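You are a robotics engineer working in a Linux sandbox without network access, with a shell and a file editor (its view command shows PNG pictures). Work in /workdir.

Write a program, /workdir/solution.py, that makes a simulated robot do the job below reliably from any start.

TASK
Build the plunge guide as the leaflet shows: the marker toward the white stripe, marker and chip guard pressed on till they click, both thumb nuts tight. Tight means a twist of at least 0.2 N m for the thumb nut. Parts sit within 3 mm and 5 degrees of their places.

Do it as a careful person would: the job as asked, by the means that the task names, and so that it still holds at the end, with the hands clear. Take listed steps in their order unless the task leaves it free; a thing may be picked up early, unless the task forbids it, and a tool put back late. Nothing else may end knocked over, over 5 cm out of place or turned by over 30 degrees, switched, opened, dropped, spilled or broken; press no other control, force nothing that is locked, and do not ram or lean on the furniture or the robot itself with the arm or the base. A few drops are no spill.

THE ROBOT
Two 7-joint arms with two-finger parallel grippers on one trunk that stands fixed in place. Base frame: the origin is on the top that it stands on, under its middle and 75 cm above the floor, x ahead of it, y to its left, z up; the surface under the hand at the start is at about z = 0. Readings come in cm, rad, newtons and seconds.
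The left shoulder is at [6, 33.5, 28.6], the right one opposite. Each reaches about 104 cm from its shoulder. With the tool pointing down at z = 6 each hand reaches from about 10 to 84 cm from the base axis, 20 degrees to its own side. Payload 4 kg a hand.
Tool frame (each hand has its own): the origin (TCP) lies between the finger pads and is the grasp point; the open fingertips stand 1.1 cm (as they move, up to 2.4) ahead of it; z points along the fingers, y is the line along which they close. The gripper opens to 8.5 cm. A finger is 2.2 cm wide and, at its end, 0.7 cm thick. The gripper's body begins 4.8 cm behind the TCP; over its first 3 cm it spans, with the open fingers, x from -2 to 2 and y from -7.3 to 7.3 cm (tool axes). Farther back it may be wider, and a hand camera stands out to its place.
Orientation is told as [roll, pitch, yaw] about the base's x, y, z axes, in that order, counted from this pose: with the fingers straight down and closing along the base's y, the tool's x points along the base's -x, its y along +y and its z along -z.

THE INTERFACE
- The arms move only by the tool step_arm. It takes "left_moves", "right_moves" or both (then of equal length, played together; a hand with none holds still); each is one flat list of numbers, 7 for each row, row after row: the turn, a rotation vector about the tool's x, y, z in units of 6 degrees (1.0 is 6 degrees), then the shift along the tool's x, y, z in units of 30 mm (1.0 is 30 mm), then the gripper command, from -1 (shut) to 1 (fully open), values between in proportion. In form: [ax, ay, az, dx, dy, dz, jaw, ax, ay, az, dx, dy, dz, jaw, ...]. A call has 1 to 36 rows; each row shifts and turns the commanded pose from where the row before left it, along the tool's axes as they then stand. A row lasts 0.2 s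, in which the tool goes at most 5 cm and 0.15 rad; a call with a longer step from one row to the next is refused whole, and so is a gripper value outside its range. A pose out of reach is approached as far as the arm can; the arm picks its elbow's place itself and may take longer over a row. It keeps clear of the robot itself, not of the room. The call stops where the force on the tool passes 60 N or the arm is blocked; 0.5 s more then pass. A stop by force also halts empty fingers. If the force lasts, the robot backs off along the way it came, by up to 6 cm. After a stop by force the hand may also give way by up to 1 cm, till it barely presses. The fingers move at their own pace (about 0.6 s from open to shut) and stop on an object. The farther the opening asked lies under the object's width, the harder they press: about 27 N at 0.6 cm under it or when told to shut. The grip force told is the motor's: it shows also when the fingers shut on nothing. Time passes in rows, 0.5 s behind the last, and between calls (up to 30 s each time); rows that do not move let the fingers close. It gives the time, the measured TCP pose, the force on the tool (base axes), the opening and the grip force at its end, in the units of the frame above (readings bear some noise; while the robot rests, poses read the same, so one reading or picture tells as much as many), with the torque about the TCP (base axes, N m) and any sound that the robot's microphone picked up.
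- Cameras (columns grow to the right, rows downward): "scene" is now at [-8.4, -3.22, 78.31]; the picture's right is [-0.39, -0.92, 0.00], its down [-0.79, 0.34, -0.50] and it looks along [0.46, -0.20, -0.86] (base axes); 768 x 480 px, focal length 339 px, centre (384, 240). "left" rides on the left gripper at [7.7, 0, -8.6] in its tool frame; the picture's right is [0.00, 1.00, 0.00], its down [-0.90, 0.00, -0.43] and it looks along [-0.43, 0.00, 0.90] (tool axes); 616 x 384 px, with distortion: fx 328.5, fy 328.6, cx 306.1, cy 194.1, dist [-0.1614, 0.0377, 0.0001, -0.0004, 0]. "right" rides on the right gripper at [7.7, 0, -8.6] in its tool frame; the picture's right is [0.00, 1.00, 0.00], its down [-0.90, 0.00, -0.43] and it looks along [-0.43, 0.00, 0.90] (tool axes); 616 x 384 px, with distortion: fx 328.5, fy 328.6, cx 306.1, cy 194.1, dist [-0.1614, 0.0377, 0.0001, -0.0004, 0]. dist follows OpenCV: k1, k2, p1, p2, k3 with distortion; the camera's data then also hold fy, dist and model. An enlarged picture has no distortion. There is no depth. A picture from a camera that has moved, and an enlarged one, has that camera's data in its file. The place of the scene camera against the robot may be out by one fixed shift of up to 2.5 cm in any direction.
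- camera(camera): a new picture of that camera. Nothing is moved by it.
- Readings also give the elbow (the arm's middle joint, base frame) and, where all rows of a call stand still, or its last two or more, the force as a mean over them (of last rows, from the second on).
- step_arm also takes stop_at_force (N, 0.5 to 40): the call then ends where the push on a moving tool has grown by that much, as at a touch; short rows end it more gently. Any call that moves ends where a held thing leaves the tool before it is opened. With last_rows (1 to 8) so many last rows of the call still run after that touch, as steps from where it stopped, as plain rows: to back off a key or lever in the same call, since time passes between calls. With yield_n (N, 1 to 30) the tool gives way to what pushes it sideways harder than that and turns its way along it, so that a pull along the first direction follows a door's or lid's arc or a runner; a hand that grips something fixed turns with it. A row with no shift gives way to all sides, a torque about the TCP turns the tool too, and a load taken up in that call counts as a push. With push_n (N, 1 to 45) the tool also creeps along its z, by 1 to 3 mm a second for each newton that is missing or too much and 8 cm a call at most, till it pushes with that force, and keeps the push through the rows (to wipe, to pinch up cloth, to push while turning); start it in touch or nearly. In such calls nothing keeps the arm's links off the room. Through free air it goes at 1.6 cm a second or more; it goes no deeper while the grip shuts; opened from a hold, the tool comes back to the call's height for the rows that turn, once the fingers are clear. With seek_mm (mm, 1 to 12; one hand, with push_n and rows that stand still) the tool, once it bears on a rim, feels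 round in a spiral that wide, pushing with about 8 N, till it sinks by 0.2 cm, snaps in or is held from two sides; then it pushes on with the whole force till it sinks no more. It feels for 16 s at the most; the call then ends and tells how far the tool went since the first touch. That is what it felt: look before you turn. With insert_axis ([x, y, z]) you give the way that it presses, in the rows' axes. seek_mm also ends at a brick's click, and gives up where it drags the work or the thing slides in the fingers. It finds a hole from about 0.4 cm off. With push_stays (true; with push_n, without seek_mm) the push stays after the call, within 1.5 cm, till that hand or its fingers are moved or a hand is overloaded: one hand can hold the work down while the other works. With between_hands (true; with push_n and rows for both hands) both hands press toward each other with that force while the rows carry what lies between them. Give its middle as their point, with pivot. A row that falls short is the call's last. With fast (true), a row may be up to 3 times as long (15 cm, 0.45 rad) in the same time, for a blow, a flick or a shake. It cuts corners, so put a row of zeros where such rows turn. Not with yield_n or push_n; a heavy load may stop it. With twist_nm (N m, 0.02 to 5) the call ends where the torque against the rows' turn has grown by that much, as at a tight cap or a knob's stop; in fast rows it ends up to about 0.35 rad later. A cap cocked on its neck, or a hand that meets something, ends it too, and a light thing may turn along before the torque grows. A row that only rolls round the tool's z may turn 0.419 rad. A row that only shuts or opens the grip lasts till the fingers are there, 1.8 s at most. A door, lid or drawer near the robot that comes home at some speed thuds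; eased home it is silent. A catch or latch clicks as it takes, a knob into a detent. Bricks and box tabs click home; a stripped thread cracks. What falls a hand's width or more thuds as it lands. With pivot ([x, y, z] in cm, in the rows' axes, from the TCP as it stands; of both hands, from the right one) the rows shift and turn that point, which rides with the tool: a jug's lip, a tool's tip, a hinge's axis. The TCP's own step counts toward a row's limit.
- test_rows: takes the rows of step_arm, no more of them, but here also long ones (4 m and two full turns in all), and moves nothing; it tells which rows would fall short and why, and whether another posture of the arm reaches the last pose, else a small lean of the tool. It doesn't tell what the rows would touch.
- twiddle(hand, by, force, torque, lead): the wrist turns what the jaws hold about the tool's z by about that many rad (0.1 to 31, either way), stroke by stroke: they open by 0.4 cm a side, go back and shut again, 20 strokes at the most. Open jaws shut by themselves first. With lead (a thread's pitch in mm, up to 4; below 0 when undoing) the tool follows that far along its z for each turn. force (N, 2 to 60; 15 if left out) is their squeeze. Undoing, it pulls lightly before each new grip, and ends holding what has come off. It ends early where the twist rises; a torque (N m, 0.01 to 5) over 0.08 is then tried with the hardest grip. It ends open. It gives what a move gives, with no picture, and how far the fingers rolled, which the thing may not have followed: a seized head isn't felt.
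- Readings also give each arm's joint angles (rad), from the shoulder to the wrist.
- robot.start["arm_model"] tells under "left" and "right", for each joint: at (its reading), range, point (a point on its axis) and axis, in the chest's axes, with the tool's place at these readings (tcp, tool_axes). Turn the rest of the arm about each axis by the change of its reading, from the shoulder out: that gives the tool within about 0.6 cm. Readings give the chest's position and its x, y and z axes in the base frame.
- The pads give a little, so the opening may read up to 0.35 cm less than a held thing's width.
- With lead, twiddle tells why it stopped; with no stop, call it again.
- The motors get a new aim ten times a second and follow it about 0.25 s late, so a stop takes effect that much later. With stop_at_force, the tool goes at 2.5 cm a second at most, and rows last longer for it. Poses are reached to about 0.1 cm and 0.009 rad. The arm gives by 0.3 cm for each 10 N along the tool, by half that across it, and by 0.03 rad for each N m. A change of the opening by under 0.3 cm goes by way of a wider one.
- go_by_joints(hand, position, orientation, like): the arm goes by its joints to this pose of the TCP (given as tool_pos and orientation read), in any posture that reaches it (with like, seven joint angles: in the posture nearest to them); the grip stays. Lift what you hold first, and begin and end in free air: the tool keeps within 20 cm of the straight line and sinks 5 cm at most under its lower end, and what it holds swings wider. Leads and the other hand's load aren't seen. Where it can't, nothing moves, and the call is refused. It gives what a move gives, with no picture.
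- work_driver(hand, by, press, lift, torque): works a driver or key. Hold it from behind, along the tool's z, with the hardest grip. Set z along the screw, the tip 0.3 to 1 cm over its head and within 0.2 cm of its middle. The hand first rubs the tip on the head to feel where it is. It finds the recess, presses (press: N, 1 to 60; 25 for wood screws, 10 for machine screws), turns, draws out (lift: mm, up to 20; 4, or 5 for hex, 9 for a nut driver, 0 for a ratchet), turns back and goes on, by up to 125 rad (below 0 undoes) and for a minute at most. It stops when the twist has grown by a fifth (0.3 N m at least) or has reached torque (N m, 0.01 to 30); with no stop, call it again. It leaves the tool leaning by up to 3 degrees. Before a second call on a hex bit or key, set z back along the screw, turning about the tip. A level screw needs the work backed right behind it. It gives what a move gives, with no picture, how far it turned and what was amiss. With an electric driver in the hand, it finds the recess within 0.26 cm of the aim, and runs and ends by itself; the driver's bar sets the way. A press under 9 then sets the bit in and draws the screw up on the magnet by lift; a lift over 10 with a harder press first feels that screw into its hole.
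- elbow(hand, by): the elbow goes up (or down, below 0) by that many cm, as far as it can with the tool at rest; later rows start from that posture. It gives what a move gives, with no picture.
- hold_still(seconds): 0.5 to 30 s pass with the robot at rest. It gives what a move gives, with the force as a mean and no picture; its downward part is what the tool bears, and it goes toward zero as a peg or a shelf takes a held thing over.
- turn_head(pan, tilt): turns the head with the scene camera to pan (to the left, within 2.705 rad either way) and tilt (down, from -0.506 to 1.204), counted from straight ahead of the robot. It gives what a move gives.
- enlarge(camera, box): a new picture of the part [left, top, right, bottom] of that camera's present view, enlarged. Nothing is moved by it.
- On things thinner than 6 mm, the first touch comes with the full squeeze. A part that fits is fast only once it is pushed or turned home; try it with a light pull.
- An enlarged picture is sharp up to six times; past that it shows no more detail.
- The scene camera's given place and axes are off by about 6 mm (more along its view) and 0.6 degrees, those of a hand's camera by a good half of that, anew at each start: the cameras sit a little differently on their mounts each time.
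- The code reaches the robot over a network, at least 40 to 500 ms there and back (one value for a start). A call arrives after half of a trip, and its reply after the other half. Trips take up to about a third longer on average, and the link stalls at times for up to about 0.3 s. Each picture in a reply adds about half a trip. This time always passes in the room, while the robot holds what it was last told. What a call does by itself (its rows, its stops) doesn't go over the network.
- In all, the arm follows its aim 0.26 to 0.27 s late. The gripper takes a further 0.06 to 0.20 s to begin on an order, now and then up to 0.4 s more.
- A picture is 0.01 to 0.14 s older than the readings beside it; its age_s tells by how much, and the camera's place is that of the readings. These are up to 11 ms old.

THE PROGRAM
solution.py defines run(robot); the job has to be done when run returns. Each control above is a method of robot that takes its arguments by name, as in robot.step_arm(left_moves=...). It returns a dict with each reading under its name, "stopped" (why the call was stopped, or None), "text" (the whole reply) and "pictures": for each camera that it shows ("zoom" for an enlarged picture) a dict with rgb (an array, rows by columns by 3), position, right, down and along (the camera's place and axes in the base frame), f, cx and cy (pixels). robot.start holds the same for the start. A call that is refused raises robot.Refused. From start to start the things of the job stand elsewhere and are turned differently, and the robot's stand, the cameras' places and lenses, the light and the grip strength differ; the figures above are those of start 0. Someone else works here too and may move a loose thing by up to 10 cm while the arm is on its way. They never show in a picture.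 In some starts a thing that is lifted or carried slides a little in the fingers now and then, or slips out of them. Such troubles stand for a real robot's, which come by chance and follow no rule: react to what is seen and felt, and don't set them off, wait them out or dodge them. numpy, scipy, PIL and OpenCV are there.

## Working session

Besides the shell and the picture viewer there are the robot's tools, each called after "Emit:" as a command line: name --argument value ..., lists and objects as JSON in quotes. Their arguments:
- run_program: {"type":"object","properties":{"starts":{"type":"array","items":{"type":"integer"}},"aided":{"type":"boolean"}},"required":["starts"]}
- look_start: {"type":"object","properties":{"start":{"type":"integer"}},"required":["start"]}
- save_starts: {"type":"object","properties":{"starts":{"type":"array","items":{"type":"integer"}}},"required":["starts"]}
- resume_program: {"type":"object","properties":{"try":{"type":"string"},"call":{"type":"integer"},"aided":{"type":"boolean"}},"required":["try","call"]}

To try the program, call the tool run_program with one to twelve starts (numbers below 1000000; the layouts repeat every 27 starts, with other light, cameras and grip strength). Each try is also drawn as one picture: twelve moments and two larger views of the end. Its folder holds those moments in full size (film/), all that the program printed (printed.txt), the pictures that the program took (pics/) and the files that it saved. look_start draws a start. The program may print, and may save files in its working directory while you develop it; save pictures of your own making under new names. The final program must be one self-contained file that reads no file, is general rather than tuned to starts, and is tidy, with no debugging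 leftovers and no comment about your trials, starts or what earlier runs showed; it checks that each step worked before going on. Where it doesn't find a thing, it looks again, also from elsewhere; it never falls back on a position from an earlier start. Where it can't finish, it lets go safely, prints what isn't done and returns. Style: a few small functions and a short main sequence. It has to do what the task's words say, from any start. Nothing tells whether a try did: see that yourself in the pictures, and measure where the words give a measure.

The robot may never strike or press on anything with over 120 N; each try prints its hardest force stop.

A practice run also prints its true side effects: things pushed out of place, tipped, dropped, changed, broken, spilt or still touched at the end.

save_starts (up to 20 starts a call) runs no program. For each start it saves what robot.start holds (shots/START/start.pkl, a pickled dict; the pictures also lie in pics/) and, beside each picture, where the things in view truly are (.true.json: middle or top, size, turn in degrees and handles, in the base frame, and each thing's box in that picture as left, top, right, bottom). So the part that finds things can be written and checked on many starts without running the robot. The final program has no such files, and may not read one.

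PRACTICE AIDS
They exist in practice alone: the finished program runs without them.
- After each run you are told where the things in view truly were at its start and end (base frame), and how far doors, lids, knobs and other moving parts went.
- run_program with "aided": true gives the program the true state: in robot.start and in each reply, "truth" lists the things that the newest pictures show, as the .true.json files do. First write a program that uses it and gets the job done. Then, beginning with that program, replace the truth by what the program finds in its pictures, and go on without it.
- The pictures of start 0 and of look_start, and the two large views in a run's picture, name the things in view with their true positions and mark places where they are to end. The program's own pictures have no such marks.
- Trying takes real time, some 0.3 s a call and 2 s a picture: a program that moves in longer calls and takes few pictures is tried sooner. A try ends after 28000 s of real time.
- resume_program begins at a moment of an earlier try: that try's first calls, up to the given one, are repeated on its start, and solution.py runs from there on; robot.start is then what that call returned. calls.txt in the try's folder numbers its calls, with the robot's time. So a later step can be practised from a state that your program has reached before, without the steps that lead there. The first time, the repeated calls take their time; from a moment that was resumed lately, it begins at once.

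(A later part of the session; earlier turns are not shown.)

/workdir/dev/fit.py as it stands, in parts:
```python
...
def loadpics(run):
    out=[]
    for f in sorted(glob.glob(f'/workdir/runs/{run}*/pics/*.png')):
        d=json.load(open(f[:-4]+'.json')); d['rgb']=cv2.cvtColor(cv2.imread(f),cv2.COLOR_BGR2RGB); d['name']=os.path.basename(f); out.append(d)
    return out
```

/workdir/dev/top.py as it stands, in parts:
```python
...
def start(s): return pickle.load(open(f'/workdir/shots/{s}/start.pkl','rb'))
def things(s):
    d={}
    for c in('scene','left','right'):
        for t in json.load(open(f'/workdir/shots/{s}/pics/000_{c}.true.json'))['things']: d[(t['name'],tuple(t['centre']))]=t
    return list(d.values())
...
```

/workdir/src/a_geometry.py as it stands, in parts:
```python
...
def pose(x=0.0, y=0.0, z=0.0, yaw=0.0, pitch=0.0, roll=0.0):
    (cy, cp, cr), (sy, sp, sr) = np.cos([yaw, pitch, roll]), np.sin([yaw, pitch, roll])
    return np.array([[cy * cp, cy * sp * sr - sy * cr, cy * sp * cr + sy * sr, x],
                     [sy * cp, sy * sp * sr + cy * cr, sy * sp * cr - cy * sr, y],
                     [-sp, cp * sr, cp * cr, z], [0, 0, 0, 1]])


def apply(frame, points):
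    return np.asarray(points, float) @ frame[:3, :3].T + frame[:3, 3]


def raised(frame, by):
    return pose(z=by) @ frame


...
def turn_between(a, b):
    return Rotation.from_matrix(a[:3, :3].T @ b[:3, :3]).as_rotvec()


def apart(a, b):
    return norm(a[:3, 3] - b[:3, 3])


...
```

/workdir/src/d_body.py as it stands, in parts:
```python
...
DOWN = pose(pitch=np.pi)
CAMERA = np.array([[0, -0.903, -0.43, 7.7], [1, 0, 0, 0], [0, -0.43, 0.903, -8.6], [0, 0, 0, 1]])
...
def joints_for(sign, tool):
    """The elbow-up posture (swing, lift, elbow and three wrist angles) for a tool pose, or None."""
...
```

```bash
cd /workdir; cat dev/lib0.py; cat dev/fit.py; cat dev/top.py; cat dev/reach.py; cat mont.py
```

```text
import time, pickle
import numpy as np, cv2
from scipy.spatial.transform import Rotation as Rot
R0=np.diag([-1.,1,-1])
def rz(a): return Rot.from_rotvec([0,0,a]).as_matrix()
def ry(a): return Rot.from_rotvec([0,a,0]).as_matrix()
def rx(a): return Rot.from_rotvec([a,0,0]).as_matrix()
def down(yaw,tilt=0): return rz(yaw)@R0@ry(tilt)
LOG=[]
class Arm:
    def __init__(s,robot,side):
        s.robot,s.side=robot,side; s.jaw=1.; s.take(robot.start)
        s.jaw=min(1,s.width/8.5*2-1)
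    def take(s,r):
        s.r=r; k=s.side+'_'
        if k+'tool_pos' in r:
            s.p=np.array(r[k+'tool_pos']); s.R=Rot.from_euler('xyz',r[k+'orientation']).as_matrix()@R0
            s.width=r[k+'grip_width']; s.q=np.array(r[k+'joint angles']); s.f=np.array(r[k+'ft_force'])
        return r
    def rows(s,p,R,step=4.,turn=.14,p0=None,R_0=None):
        p0=s.p if p0 is None else p0; Ra=s.R if R_0 is None else R_0
        rv=Rot.from_matrix(Ra.T@R).as_rotvec(); d=np.array(p,float)-p0
        n=max(1,int(np.ceil(max(np.linalg.norm(d)/step,np.linalg.norm(rv)/turn))))
        out=[]
        for i in range(n):
            Ri=Ra@Rot.from_rotvec(rv*i/n).as_matrix()
            out.append([*(rv/n/np.radians(6)),*(Ri.T@d/n/3),s.jaw])
        return out
    def play(s,rows,**kw):
        for i in range(0,len(rows),36):
            t=time.time()
            r=s.take(s.robot.step_arm(**{s.side+'_moves':[float(v) for row in rows[i:i+36] for v in row]},**kw))
            if r['stopped']: print('  STOPPED',r['stopped']); break
        return r
    def move(s,p,R=None,step=4.,**kw):
        R=s.R if R is None else R
        r=s.play(s.rows(p,R,step),**kw)
        print(s.side,'move',np.round(p,2),'err',np.round(s.p-p,2),np.round(Rot.from_matrix(s.R@R.T).as_rotvec(),3),'f',s.f,'w',s.width,'q',s.q,'t',r['time_s'])
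        return r
    def grip(s,w):
        s.jaw=float(np.clip(w/8.5*2-1,-1,1)); return s.play([[0]*6+[s.jaw]])
    def snap(s,box=None,tag=''):
        r=s.robot.camera(camera=s.side) if box is None else s.robot.enlarge(camera=s.side,box=[int(b) for b in box])
        pic=list(r['pictures'].values())[0]
        LOG.append(dict(side=s.side,p=s.p,R=s.R,w=s.width,tag=tag,pic=pic,truth=r.get('truth')))
        return pic
def save(): pickle.dump(LOG,open('log.pkl','wb'))
def truth(r,name):
    return [t for t in r['truth'] if name in t['name']]
CAM=np.array([7.7,0,-8.6]); ALONG=np.array([-.43,0,.903])
def goj(a,p,R,like=None):
    o=Rot.from_matrix(R@R0).as_euler('xyz')
    kw={} if like is None else dict(like=list(map(float,like)))
    r=a.take(a.robot.go_by_joints(hand=a.side,position=list(map(float,p)),orientation=list(map(float,o)),**kw)); print(a.side,'goj',np.round(p,1),a.p,a.q,r['stopped']); return r
def lookpose(x,R,dist):
    return np.array(x)-R@ALONG*dist-R@CAM
def zoom(a,x,half,tag=''):
    c=a.p+a.R@CAM; Rc=a.R@np.array([[0,1,0],[-.903,0,-.43],[-.43,0,.903]]).T
    v=Rc.T@(np.array(x)-c); u=v[:2]/v[2]; u=u*(1-.1614*(u@u)+.0377*(u@u)**2)*328.5+[306,194]
    h=half/v[2]*328.5
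    return a.snap([max(0,u[0]-1.6*h),max(0,u[1]-h),min(616,u[0]+1.6*h),min(384,u[1]+h)],tag)
def ik(side,p,R):
    s=1 if side=='left' else -1
    w=np.array(p)-30.95*R[:,2]-[6,33*s,28.58]; d=np.linalg.norm(w)
    if not 24.6<d<72.5: return None
    phi=np.arctan2(w[1],w[0]); q4=np.arccos((d*d-42.08**2-31.43**2)/(2*42.08*31.43))
    q2=np.arctan2(np.hypot(w[0],w[1]),w[2])-np.arctan2(31.43*np.sin(q4),42.08+31.43*np.cos(q4))
    a,b,c=Rot.from_matrix((rz(phi)@ry(q2+q4)).T@R@np.diag([-1,-1,1])).as_euler('ZYZ')
    q=np.array([-s*phi,q2,0,q4,s*a,b,s*c])
    return q if np.all(np.abs(q)<[3,2.15,3,2.5,3,2.0,3]) else None
def go(a,p,R):
    q=ik(a.side,p,R)
    if q is None: print('no ik',p); return False
    try: goj(a,p,R,q)
    except a.robot.Refused as e: print('refused',e); return False
    return True
def aim(az,el):
    """tool pose whose camera looks toward azimuth az, el below the horizon, camera on top"""
    al=np.array([np.cos(az)*np.cos(el),np.sin(az)*np.cos(el),-np.sin(el)]); r=np.array([np.sin(az),-np.cos(az),0]); dn=np.cross(al,r)
    return np.c_[r,dn,al]@np.linalg.inv(np.array([[0,1,0],[-.903,0,-.43],[-.43,0,.903]]).T)
import numpy as np, cv2, pickle, sys
from scipy.spatial.transform import Rotation as Rot
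from scipy.ndimage import map_coordinates
from scipy.optimize import least_squares
sys.path.insert(0,'/workdir')
from mont import mont
def rz(a): return Rot.from_rotvec([0,0,a]).as_matrix()
def camof(pic,cal=np.zeros(6)):
    R=np.array([pic['right'],pic['down'],pic['along']]).T
    u,_,v=np.linalg.svd(R); R=u@v
    return np.array(pic['position'])+R@cal[:3], R@Rot.from_rotvec(cal[3:]).as_matrix()
def proj(pic,P,cal=np.zeros(6)):
    c,R=camof(pic,cal); v=(np.asarray(P)-c)@R; u=v[...,:2]/v[...,2:]
    if 'dist' in pic:
        r2=(u**2).sum(-1,keepdims=True); k=pic['dist']; u=u*(1+k[0]*r2+k[1]*r2**2)
    return u*[pic['f'],pic.get('fy',pic['f'])]+[pic['cx'],pic['cy']]
def ray(pic,uv,cal=np.zeros(6)):
    c,R=camof(pic,cal); d=R@np.array([(uv[0]-pic['cx'])/pic['f'],(uv[1]-pic['cy'])/pic['f'],1]); return c,d/np.linalg.norm(d)
def onz(pic,uv,z,cal=np.zeros(6)):
    c,d=ray(pic,uv,cal); return c+d*(z-c[2])/d[2]
def circ(x,y,z,r,n=48,a0=0,a1=2*np.pi):
    a=np.linspace(a0,a1,n,endpoint=False)
    return np.c_[x+r*np.cos(a),y+r*np.sin(a),np.full(n,z)], np.c_[-np.sin(a),np.cos(a),np.zeros(n)]
def seg(a,b,n=20):
    a,b=np.array(a,float),np.array(b,float); t=(np.arange(n)+.5)/n
    return a+t[:,None]*(b-a), np.tile((b-a)/np.linalg.norm(b-a),(n,1))
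def cat(L): return np.vstack([l[0] for l in L]),np.vstack([l[1] for l in L])
def place(m,x,y,yaw):
    R=rz(yaw); return m[0]@R.T+[x,y,0], m[1]@R.T
def search(pic,P,T,cal,rng):
    if 'g' not in pic: pic['g']=cv2.GaussianBlur(np.sqrt(pic['rgb'].astype(np.float32)+4),(0,0),.8)
    u=proj(pic,P,cal); t=proj(pic,P+.01*T,cal)-u; t/=np.linalg.norm(t,axis=1,keepdims=True); n=np.c_[-t[:,1],t[:,0]]
    s=np.arange(-rng-1,rng+1.01,.5); q=u[:,None]+n[:,None]*s[None,:,None]
    v=np.stack([map_coordinates(pic['g'][...,c],[q[...,1],q[...,0]],order=1,mode='nearest') for c in range(3)],-1)
    g=np.linalg.norm(v[:,2:]-v[:,:-2],axis=-1); s=s[1:-1]
    k=np.clip((g*np.exp(-.5*(s/rng)**2)).argmax(1),1,len(s)-2); i=np.arange(len(k))
    a,b,c=g[i,k-1],g[i,k],g[i,k+1]; off=s[k]+.5*np.clip(.5*(a-c)/np.minimum(a-2*b+c,-1e-6),-1,1)
    h,w=pic['g'].shape[:2]
    ok=(b>.25)&(b>=a)&(b>=c)&(u[:,0]>3)&(u[:,0]<w-3)&(u[:,1]>3)&(u[:,1]<h-3)
    return u+n*off[:,None],n,ok
def fit(obs,x0,rngs=(12,8,5,3,2),prior=None):
    """obs: list of (pic, fn(x)->(P,T,cal))"""
    x=np.array(x0,float)
    for rng in rngs:
        M=[search(pic,*fn(x),rng) for pic,fn in obs]
        def res(x,cat_=True):
            o=[]
            for (pic,fn),(q,n,ok) in zip(obs,M):
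                P,T,cal=fn(x); o.append((((proj(pic,P,cal)-q)*n).sum(1))[ok])
            if prior is not None: o.append(prior(x))
            return np.concatenate(o) if cat_ else o
        r=least_squares(res,x,loss='cauchy',f_scale=rng/4,x_scale='jac'); x=r.x
    return x,[round(float(np.median(np.abs(o))),2) if len(o) else None for o in res(x,False)]
def draw(pic,P,cal=np.zeros(6),k=2,im=None,col=(0,255,0)):
    if im is None: im=cv2.resize(cv2.cvtColor(pic['rgb'],cv2.COLOR_RGB2BGR),None,fx=k,fy=k,interpolation=cv2.INTER_CUBIC)
    for u in proj(pic,P,cal):
        if abs(u).max()<5000: cv2.circle(im,(int(round((u[0]+.5)*k-.5)),int(round((u[1]+.5)*k-.5))),1,col,-1)
    return im
def tri(obs,cal=np.zeros(6)):
    A=np.zeros((3,3));b=np.zeros(3)
    for pic,uv in obs:
        c,d=ray(pic,uv,cal); M=np.eye(3)-np.outer(d,d); A+=M;b+=M@c
    return np.linalg.solve(A,b)
import json,glob,os
def loadpics(run):
    out=[]
    for f in sorted(glob.glob(f'/workdir/runs/{run}*/pics/*.png')):
        d=json.load(open(f[:-4]+'.json')); d['rgb']=cv2.cvtColor(cv2.imread(f),cv2.COLOR_BGR2RGB); d['name']=os.path.basename(f); out.append(d)
    return out
from fit import *
def start(s): return pickle.load(open(f'/workdir/shots/{s}/start.pkl','rb'))
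def things(s):
    d={}
    for c in('scene','left','right'):
        for t in json.load(open(f'/workdir/shots/{s}/pics/000_{c}.true.json'))['things']: d[(t['name'],tuple(t['centre']))]=t
    return list(d.values())
if __name__=='__main__':
    ims=[]
    X,Y=np.meshgrid(np.arange(90,-30,-.35),np.arange(100,-100,-.35),indexing='ij')
    for s in (0,1,2,4,5,6,7,9,10,11,13,16):
        p=start(s)['pictures']['scene']; u=proj(p,np.stack([X,Y,0*X],-1)).astype(np.float32)
        im=cv2.remap(cv2.cvtColor(p['rgb'],cv2.COLOR_RGB2BGR),u[...,0],u[...,1],1)
        for y in range(-80,100,20): cv2.line(im,(int((100-y)/.35),0),(int((100-y)/.35),400),(0,255,0) if y==0 else(90,160,90),1)
        for x in range(-20,90,20): cv2.line(im,(0,int((90-x)/.35)),(600,int((90-x)/.35)),(0,255,0) if x==0 else(90,160,90),1)
        cv2.putText(im,str(s),(5,20),0,.7,(0,255,255),2); ims.append(im)
    mont(ims,'/tmp/a.png',3)
import sys,time; sys.path.insert(0,'/workdir/dev')
from top import things
for f in('a_geometry','b_parts','d_body'): exec(open(f'/workdir/src/{f}.py').read())
NM={'plunge guide base':'base','green spring':'spring','guide carriage':'carriage','flanged bearing':'bearing','drill spindle':'spindle','guide bridge':'bridge','tracking marker':'marker','spindle stand':'stand'}
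def tpose(t):
    n=NM.get(t['name'],t['name']); T=pose(*t['centre'][:2],t['foot_top_z'][0],np.radians(t['yaw']))
    return n,(T@pose(y=1.7) if n=='carriage' else T)
def grasp(kind,yaw,tilt):
    z=kind.tips+.9*np.cos(tilt)+1.1*abs(np.sin(tilt))
    return pose(z=z,yaw=yaw)@DOWN@pose(pitch=tilt)@pose(z=.9-tip_reach(kind.width))
if __name__=='__main__':
  for s in range(17):
    W=[tpose(t) for t in things(s)]; base=dict(W)['base']; out=[]
    fixed=MAST+[drum(4.8,0,16,6,33*k) for k in(1,-1)]+[drum(6,16,34,6,33*k) for k in(1,-1)]+[block(200,200,-9,0)]
    lf=dict(W)['leaflet']; fixed+=moved(lf@pose(y=-9.65,roll=-.47),[block(21,.3,0,29.7)])
    for n,T in W:
        if n not in KINDS or n in('base','stand'): continue
        k=KINDS[n]; sol=fixed+[x for m,U in W if m in KINDS and U is not T for x in moved(U,KINDS[m].solids)]
        r=[]
        for sign in(1,-1):
            so=sol+arm_solids(-sign,joints_for(-sign,pose(42,-36*sign,48,np.pi)@DOWN))
            for tilt in (0,10,20,30,40,50):
                c=max(clearance(sign,[raised(T@grasp(k,y,np.radians(tl)),h) for h in(0,3,7)],hand_balls(k.width+1.2),so) for y in((0,np.pi) if k.turns else np.arange(24)*np.pi/12) for tl in {tilt,-tilt})
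                if c>.2: r.append(tilt); break
            else: r.append('-')
        out.append(f'{n.split()[-1]} {r[0]}/{r[1]}')
    print(s,'; '.join(out),flush=True)
import sys,cv2,numpy as np
def mont(files,out,cols=2,w=None):
    ims=[cv2.imread(f) if isinstance(f,str) else f for f in files]
    if w: ims=[cv2.resize(i,(w,int(i.shape[0]*w/i.shape[1])),interpolation=cv2.INTER_AREA if w<i.shape[1] else cv2.INTER_CUBIC) for i in ims]
    H=max(i.shape[0] for i in ims);W=max(i.shape[1] for i in ims)
    rows=(len(ims)+cols-1)//cols
    o=np.zeros((H*rows,W*cols,3),np.uint8)
    for k,i in enumerate(ims):
        o[k//cols*H:k//cols*H+i.shape[0],k%cols*W:k%cols*W+i.shape[1]]=i
    cv2.imwrite(out,o)
if __name__=='__main__':
    mont(sys.argv[4:],sys.argv[1],int(sys.argv[2]),int(sys.argv[3]) or None)
```

View /workdir/start0/pics/000_scene.png

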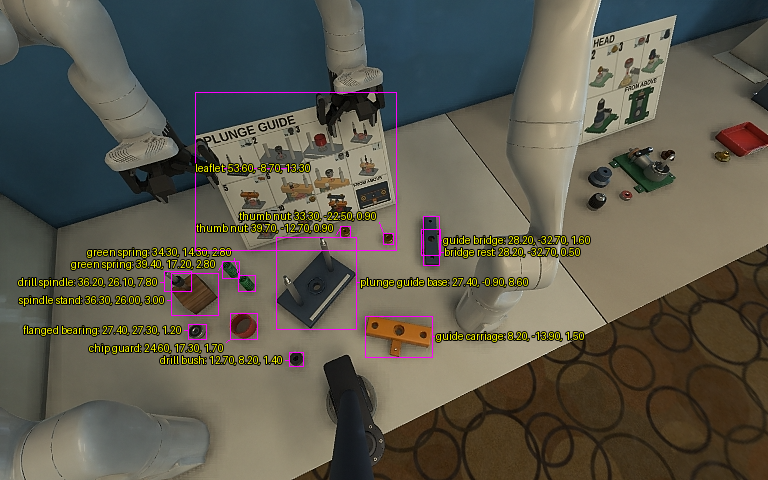

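```bash
cd /workdir; python3 - <<'E'
import sys; sys.path.insert(0,'dev')
from top import *
for t in things(12): print(t)
for s in range(17):
    W=things(s)
    print(s,'; '.join(f"{t['name'].split()[-1]}({t['centre'][0]:.0f},{t['centre'][1]:.0f})"+(f"y{t['yaw']:.0f}" if t['name'].split()[-1] in('base','carriage','bridge','leaflet') else '') for t in W))
E
ls runs/006_start1; cat runs/006_start1/calls.txt | head -20
```

```text
{'name': 'plunge guide base', 'centre': [25.1, 3.2, 8.6], 'size': [17.0, 11.0, 17.2], 'yaw': -100.0, 'tilt': 0, 'foot_top_z': [0.0, 17.2], 'box': [494, -13, 516, -8]}
{'name': 'drill bush', 'centre': [14.8, 14.1, 1.4], 'size': [2.7, 2.7, 2.8], 'yaw': -100.0, 'tilt': 0, 'foot_top_z': [0.0, 2.8]}
{'name': 'green spring', 'centre': [30.9, 18.1, 2.8], 'size': [2.3, 2.3, 5.5], 'yaw': -88.0, 'tilt': 0, 'foot_top_z': [0.0, 5.5], 'box': [568, -5, 595, 3]}
{'name': 'green spring', 'centre': [26.8, 16.0, 2.8], 'size': [2.3, 2.3, 5.5], 'yaw': 5.0, 'tilt': 0, 'foot_top_z': [0.0, 5.5]}
{'name': 'guide carriage', 'centre': [10.5, -13.9, 1.5], 'size': [14.6, 7.2, 3.0], 'yaw': -66.0, 'tilt': 0, 'foot_top_z': [0.0, 3.0]}
{'name': 'flanged bearing', 'centre': [22.9, 33.3, 1.2], 'size': [3.2, 3.2, 2.4], 'yaw': -129.0, 'tilt': 0, 'foot_top_z': [0.0, 2.4]}
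{'name': 'drill spindle', 'centre': [36.3, 33.1, 7.8], 'size': [2.2, 2.2, 14.4], 'yaw': -75.0, 'tilt': 1, 'foot_top_z': [0.6, 15.0]}
{'name': 'guide bridge', 'centre': [24.6, -29.1, 1.6], 'size': [14.6, 3.4, 1.2], 'yaw': -26.0, 'tilt': 0, 'foot_top_z': [1.0, 2.2]}
{'name': 'chip guard', 'centre': [22.9, 25.0, 1.7], 'size': [4.9, 4.9, 3.4], 'yaw': -99.0, 'tilt': 0, 'foot_top_z': [0.0, 3.4]}
{'name': 'tracking marker', 'centre': [19.5, -39.7, 1.7], 'size': [1.9, 1.9, 3.4], 'yaw': -82.0, 'tilt': 0, 'foot_top_z': [0.0, 3.4]}
{'name': 'thumb nut', 'centre': [31.8, -10.5, 0.9], 'size': [2.7, 2.7, 1.8], 'yaw': -59.0, 'tilt': 0, 'foot_top_z': [0.0, 1.8], 'box': [278, -24, 310, -7]}
{'name': 'thumb nut', 'centre': [32.2, -18.7, 0.9], 'size': [2.7, 2.7, 1.8], 'yaw': -81.0, 'tilt': 0, 'foot_top_z': [0.0, 1.8], 'box': [188, -22, 221, 2]}
{'name': 'leaflet', 'centre': [53.0, -4.5, 13.3], 'size': [42.0, 19.3, 26.5], 'yaw': -73.0, 'tilt': 0, 'foot_top_z': [0.0, 26.5], 'box': [130, 49, 622, 404]}
{'name': 'spindle stand', 'centre': [36.3, 33.0, 3.0], 'size': [6.0, 6.0, 6.0], 'yaw': -75.0, 'tilt': 0, 'foot_top_z': [0.0, 6.0]}
{'name': 'bridge rest', 'centre': [24.6, -29.1, 0.5], 'size': [7.0, 5.0, 1.0], 'yaw': -28.0, 'tilt': 0, 'foot_top_z': [0.0, 1.0]}
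0 base(27,-1)y-59; bush(13,8); spring(34,14); spring(39,17); carriage(8,-14)y-124; bearing(27,27); spindle(36,26); bridge(28,-33)y-25; guard(25,17); nut(40,-13); nut(33,-22); leaflet(54,-9)y-92; stand(36,26); rest(28,-33)
1 base(22,0)y-97; bush(12,7); spring(29,15); spring(17,14); carriage(17,-19)y-73; bearing(11,23); spindle(27,32); bridge(30,-37)y-16; guard(9,14); marker(13,-31); nut(29,-13); nut(27,-22); leaflet(50,-2)y-111; stand(27,32); rest(30,-37)
2 base(24,-2)y-97; bush(21,14); spring(27,15); spring(30,19); carriage(19,-21)y-80; bearing(12,26); spindle(30,27); bridge(20,-34)y12; guard(10,12); marker(28,-28); nut(30,-16); nut(32,-22); leaflet(52,1)y-72; stand(30,27); rest(20,-34)
3 base(23,8)y-93; bush(12,11); spring(22,22); spring(33,18); carriage(23,-10)y-93; spindle(37,34); bridge(28,-24)y12; guard(8,19); marker(13,-28); nut(34,-2); nut(30,-8); stand(37,34); leaflet(52,4)y-102; rest(28,-24)
4 base(21,20)y-92; bush(15,34); spring(30,20); spring(21,34); carriage(17,1)y-111; spindle(38,35); bridge(20,-12)y-12; guard(24,44); marker(11,-23); nut(30,7); nut(32,-5); leaflet(48,5)y-94; stand(38,35); rest(20,-12)
5 base(26,18)y-80; bush(14,27); spring(31,31); spring(21,33); carriage(16,-1)y-86; spindle(36,44); bridge(26,-16)y-4; guard(26,41); marker(31,-11); nut(31,4); nut(30,-5); leaflet(50,15)y-103; stand(36,44); rest(26,-16)
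6 base(26,20)y-91; bush(16,28); spring(33,34); spring(22,35); carriage(12,10)y-89; spindle(36,48); bridge(30,-13)y0; guard(25,45); marker(13,-20); nut(26,8); nut(28,3); stand(36,48); leaflet(52,19)y-100; rest(30,-13)
7 base(23,-11)y-108; bush(8,-6); spring(34,-6); spring(26,12); carriage(19,-33)y-96; bearing(8,16); spindle(34,19); bridge(38,-43)y16; guard(18,6); marker(24,-53); nut(32,-27); nut(31,-34); leaflet(52,-15)y-96; rest(38,-43); stand(34,19)
8 base(26,2)y-88; bush(22,15); spring(17,20); spring(30,24); carriage(22,-16)y-88; bearing(17,37); spindle(32,33); bridge(34,-32)y1; guard(8,15); marker(31,-25); nut(30,-12); nut(36,-14); stand(32,33); leaflet(49,2)y-91; rest(34,-32)
9 base(20,20)y-70; bush(20,33); spring(32,24); spring(29,36); carriage(12,-3)y-78; spindle(31,50); bridge(13,-16)y4; guard(22,40); marker(26,-15); nut(22,2); nut(32,-2); stand(31,50); leaflet(52,32)y-96; rest(13,-16)
10 base(24,8)y-91; bush(14,13); spring(31,24); spring(14,21); carriage(12,-7)y-88; bearing(17,38); spindle(29,41); bridge(36,-22)y-11; guard(24,24); marker(27,-28); nut(29,-6); nut(40,-10); leaflet(52,17)y-93; stand(29,41); rest(36,-22)
11 base(7,-18)y-94; bush(-4,-15); spring(10,-1); spring(20,2); carriage(-5,-36)y-85; bearing(-5,9); spindle(13,18); bridge(5,-51)y0; guard(11,8); marker(1,-59); nut(17,-20); nut(22,-27); leaflet(38,-30)y-87
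12 base(25,3)y-100; bush(15,14); spring(31,18); spring(27,16); carriage(10,-14)y-66; bearing(23,33); spindle(36,33); bridge(25,-29)y-26; guard(23,25); marker(20,-40); nut(32,-10); nut(32,-19); leaflet(53,-4)y-73; stand(36,33); rest(25,-29)
13 base(24,11)y-87; bush(14,16); spring(26,23); spring(14,29); carriage(13,-8)y-95; bearing(20,43); spindle(28,37); bridge(17,-20)y11; guard(30,29); marker(25,-28); nut(24,-2); nut(28,-17); leaflet(49,11)y-74; stand(28,36); rest(17,-20)
14 base(21,5)y-78; bush(4,13); spring(31,18); spring(26,21); carriage(9,-14)y-89; bearing(5,24); spindle(28,37); bridge(20,-30)y-19; guard(14,26); marker(23,-40); nut(32,-12); nut(25,-16); leaflet(48,-9)y-101; stand(28,37); rest(20,-30)
15 base(25,11)y-89; bush(8,14); spring(27,24); spring(20,23); carriage(13,-4)y-96; bearing(17,37); spindle(39,39); bridge(24,-23)y-31; guard(24,34); marker(28,-33); nut(22,-1); nut(26,-11); leaflet(50,9)y-73; stand(39,39); rest(24,-23)
16 base(22,9)y-66; bush(17,25); spring(22,22); spring(30,29); carriage(21,-11)y-85; spindle(27,39); bridge(25,-24)y-1; guard(8,22); marker(13,-20); nut(33,-5); nut(38,-11); leaflet(48,21)y-72; stand(27,39); rest(25,-24)
calls.txt
film
film.png
pics
printed.txt
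solution.py
1 7.2 s go_by_joints
2 16.9 s go_by_joints
3 19.0 s go_by_joints
4 19.2 s enlarge
5 19.5 s enlarge
6 21.9 s go_by_joints
7 22.1 s enlarge
8 22.3 s enlarge
9 24.8 s go_by_joints
10 24.9 s enlarge
11 25.2 s enlarge
12 27.2 s go_by_joints
13 27.3 s enlarge
14 27.6 s enlarge
15 31.9 s go_by_joints
16 32.0 s enlarge
17 32.3 s enlarge
18 38.7 s go_by_joints
19 38.9 s enlarge
20 39.2 s enlarge
```

```bash
cd /workdir; python3 - <<'E'
import sys; sys.path.insert(0,'dev')
from top import *
for s in range(17):
    r=start(s); print(s,r['left_tool_pos'],r['left_orientation'],r['right_tool_pos'],r['right_orientation'], r['left_joint angles'][2],r['right_joint angles'][2])
r=start(0)
print(r['arm_model']['left'])
print({k:v for k,v in r['pictures']['left'].items() if k!='rgb'})
print(r.keys())
print(loadpics('006')[5].keys(), {k:v for k,v in loadpics('006')[5].items() if k!='rgb'})
E
```

```text
0 [43.57, 14.67, 27.99] [0.0, 0.0, 0.0] [50.17, -20.85, 25.76] [0.0, 0.0, -0.002] -0.648 -0.988
1 [40.82, 21.13, 33.59] [0.0, -0.002, 0.0] [43.6, -14.62, 28.14] [0.0, 0.0, 0.0] -1.189 -0.63
2 [49.6, 22.22, 25.18] [0.0, 0.0, 0.0] [43.31, -15.39, 28.1] [0.0, 0.0, -0.002] -0.805 -0.663
3 [50.0, 39.9, 25.48] [0.0, 0.0, 0.0] [37.38, -4.23, 34.44] [0.0, 0.0, 0.0] 0.881 -0.188
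4 [41.07, 50.53, 31.01] [0.0, 0.0, 0.0] [37.62, 1.25, 30.95] [0.002, 0.0, 0.0] 0.838 -0.002
5 [46.6, 50.13, 27.37] [-0.002, 0.0, 0.0] [37.32, 4.93, 29.21] [0.002, 0.0, -0.002] 1.0 0.054
6 [44.06, 45.66, 29.68] [0.0, 0.0, -0.001] [37.55, 2.2, 33.14] [0.0, 0.0, -0.002] 1.011 0.023
7 [54.32, 1.02, 28.59] [0.0, 0.0, 0.0] [43.34, -46.47, 27.87] [0.0, 0.0, 0.0] -0.286 0.745
8 [46.07, 28.86, 27.77] [0.0, -0.002, 0.0] [45.42, -7.33, 35.93] [0.002, 0.0, -0.002] -1.152 -0.182
9 [42.13, 62.33, 26.84] [0.0, 0.0, 0.0] [37.62, 0.85, 29.87] [0.002, 0.0, -0.002] 0.279 -0.005
10 [48.36, 57.64, 26.24] [0.0, 0.0, -0.002] [37.46, 3.66, 34.84] [0.002, 0.0, -0.001] 0.485 0.101
11 [45.32, -7.76, 31.83] [0.0, 0.0, 0.0] [42.47, -62.09, 25.77] [0.0, 0.0, 0.0] 0.171 0.243
12 [40.69, 21.41, 33.04] [0.0, 0.0, 0.0] [45.08, -9.06, 26.27] [0.0, 0.0, 0.0] -0.66 -0.508
13 [45.75, 50.42, 30.58] [0.0, 0.0, -0.002] [37.14, 6.03, 27.31] [0.002, 0.0, -0.002] 0.895 0.021
14 [50.78, 44.11, 31.05] [0.0, 0.0, -0.002] [45.06, -9.24, 28.87] [0.0, 0.0, -0.001] 0.583 -0.506
15 [42.59, 46.52, 31.39] [0.0, 0.0, 0.0] [37.54, -2.25, 31.56] [0.0, 0.0, -0.002] 0.719 -0.07
16 [36.55, 50.94, 34.43] [0.0, 0.0, 0.0] [37.61, 0.83, 27.29] [0.0, 0.0, 0.0] 0.38 -0.009
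{'at': [-0.01431, 0.35884, -0.64822, 1.58808, 0.22393, 1.27025, 2.47208], 'range': [[-3.05433, 3.05433], [-2.19911, 2.19911], [-3.05433, 3.05433], [0.03491, 2.53073], [-3.05433, 3.05433], [-2.04204, 2.04204], [-3.05433, 3.05433]], 'point': [[6.0, 33.0, -12.83], [5.99, 33.54, 0.0], [13.37, 34.28, 19.7], [20.41, 33.87, 39.53], [35.66, 21.0, 33.5], [43.58, 14.7, 30.36], [43.57, 14.69, 13.62]], 'axis': [[0.0, 0.0, -1.0], [-0.0143, 0.9999, 0.0], [0.3512, 0.005, 0.9363], [0.5539, 0.8051, -0.2121], [0.7487, -0.5931, -0.2961], [0.6209, 0.7839, 0.0], [0.0, 0.0, -1.0]], 'slides': [False, False, False, False, False, False, False], 'tcp': [43.57, 14.69, -0.59], 'tool_axes': [[-1.0, 0.0003, 0.0], [0.0003, 1.0, 0.0], [0.0, 0.0, -1.0]]}
{'position': array([35.9 , 14.64, 36.61]), 'right': array([ 0.0014,  1.    , -0.0012]), 'down': array([ 9.030e-01, -7.000e-04,  4.296e-01]), 'along': array([ 0.4296, -0.0018, -0.903 ]), 'f': 328.5, 'cx': 306.1, 'cy': 194.1, 'fy': 328.6, 'dist': array([-1.614e-01,  3.770e-02,  1.000e-04, -4.000e-04,  0.000e+00]), 'model': 'radial', 'age_s': 0.042}
dict_keys(['stopped', 'text', 'time_s', 'left_tool_pos', 'left_orientation', 'left_ft_force', 'left_ft_torque', 'left_grip_width', 'left_gripper_force', 'left_joint angles', 'left_elbow', 'right_tool_pos', 'right_orientation', 'right_ft_force', 'right_ft_torque', 'right_grip_width', 'right_gripper_force', 'right_joint angles', 'right_elbow', 'chest position', 'chest axes', 'head pan, tilt', 'pictures', 'arm_model'])
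dict_keys(['position', 'right', 'down', 'along', 'f', 'cx', 'cy', 'age_s', 'rgb', 'name']) {'position': [32.39, 0.49, 48.64], 'right': [-0.0005, -1.0, -0.0005], 'down': [-0.9047, 0.0003, 0.4262], 'along': [-0.4262, 0.0007, -0.9047], 'f': 820.2, 'cx': 310.7, 'cy': 374.5, 'age_s': 0.022, 'name': '010_zoom.png'}
```

```bash
cd /workdir; cat > src/e_hand.py <<'E'
# ---------------------------------------------------------------- moving a hand

class Hand:
    """One arm with its gripper and its camera."""

    def __init__(self, robot, side, sign):
        self.robot, self.side, self.sign = robot, side, sign
        self.mirror = np.array([-sign, 1, sign, 1, sign, 1, sign])
        self.mount = pose()     # how the camera truly sits against its given place
        self.jaw = 1.0
        self.read(robot.start)

    def read(self, reply):
        reading = {key.split("_", 1)[1]: value for key, value in reply.items() if key.startswith(self.side + "_")}
        self.at = pose(*reading["tool_pos"], *reading["orientation"][::-1]) @ DOWN
        self.joints = self.mirror * reading["joint angles"]
        self.width, self.force = reading["grip_width"], np.array(reading["ft_force"])
        return reply

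    def play(self, rows, **options):
        for first in range(0, len(rows), 36):
            moves = [float(value) for row in rows[first:first + 36] for value in (*row, self.jaw)]
            reply = self.read(self.robot.step_arm(**{self.side + "_moves": moves}, **options))
            if reply["stopped"]:
                break
        return reply

    def follow(self, path, step=4.0, **options):
        """Takes the tool along straight lines through these poses."""
        rows = []
        for start, end in zip([self.at, *path], path):
            turn, shift = turn_between(start, end), (end - start)[:3, 3] @ start[:3, :3]
            count = int(max(norm(shift) / step, norm(turn) / 0.145)) + 1
            for done in np.arange(count) / count:
                along = Rotation.from_rotvec(-turn * done).apply(shift)
                rows.append([*np.degrees(turn) / 6 / count, *along / 3 / count])
        return self.play(rows, **options)

    def settle(self, goal):
        """Goes to a pose near by, and corrects what is left over."""
        for _ in range(4):
            if apart(self.at, goal) < 0.035 and norm(turn_between(self.at, goal)) < 0.005:
                return
            self.follow([goal], step=2.0)

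    def open(self, width):
        self.jaw = float(np.clip(width / 4.25 - 1, -1, 1))
        return self.play([[0] * 6])

    def swing(self, goal):
        """Goes by the joints, high over the table, into the elbow-up posture."""
        roll, pitch, yaw = Rotation.from_matrix((goal @ DOWN)[:3, :3]).as_euler("xyz").tolist()
        self.read(self.robot.go_by_joints(hand=self.side, position=goal[:3, 3].tolist(), orientation=[roll, pitch, yaw],
                                          like=(self.mirror * joints_for(self.sign, goal)).tolist()))
E
cat > dev/t_survey.py <<'E'
import pickle
def run(robot):
    hands=[Hand(robot,'left',1),Hand(robot,'right',-1)]
    LOG=[]
    def snap(cam,box=None,tag=''):
        r=robot.camera(camera=cam) if box is None else robot.enlarge(camera=cam,box=box)
        LOG.append(dict(tag=tag,cam=cam,box=box,pic=list(r['pictures'].values())[0],truth=r.get('truth'),at=[h.at for h in hands],width=[h.width for h in hands]))
    for h in hands:
        h.follow([raised(h.at,44-h.at[2,3])])
    for h in sorted(hands,key=lambda h:-abs(h.at[1,3])):
        h.swing(pose(42,33*h.sign,46,np.pi)@DOWN); h.open(0)
        print(h.side,h.joints,h.at[:3,3])
    snap('scene',tag='scene')
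    for h in hands:
        for k,(x,y,pitch) in enumerate(((32,22,.2),(30,42,.2))):
            g=pose(x,y*h.sign,42,np.pi,pitch)@DOWN
            if k and h.sign>0 and np.mean([o for o in (robot.start['left_tool_pos'][1],robot.start['right_tool_pos'][1])])<-10: continue
            h.follow([g]); print(h.side,h.joints,joints_for(h.sign,g),h.at[:3,3])
            snap(h.side,tag=f'wide{k}')
            if k==0:
                for box in ([0,0,332,207],[284,0,616,207],[0,150,332,357],[284,150,616,357]): snap(h.side,box,'tile')
    pickle.dump(LOG,open('log.pkl','wb'))
E
cat src/a_geometry.py src/b_parts.py src/d_body.py src/e_hand.py dev/t_survey.py > solution.py; python3 -c "
exec(open('solution.py').read())
print((pose(32,22,42,np.pi,.2)@DOWN@CAMERA).round(2))"
```

```text
[[-0.   -0.97 -0.24 37.84]
 [-1.    0.    0.   22.  ]
 [ 0.    0.24 -0.97 51.96]
 [ 0.    0.    0.    1.  ]]
```

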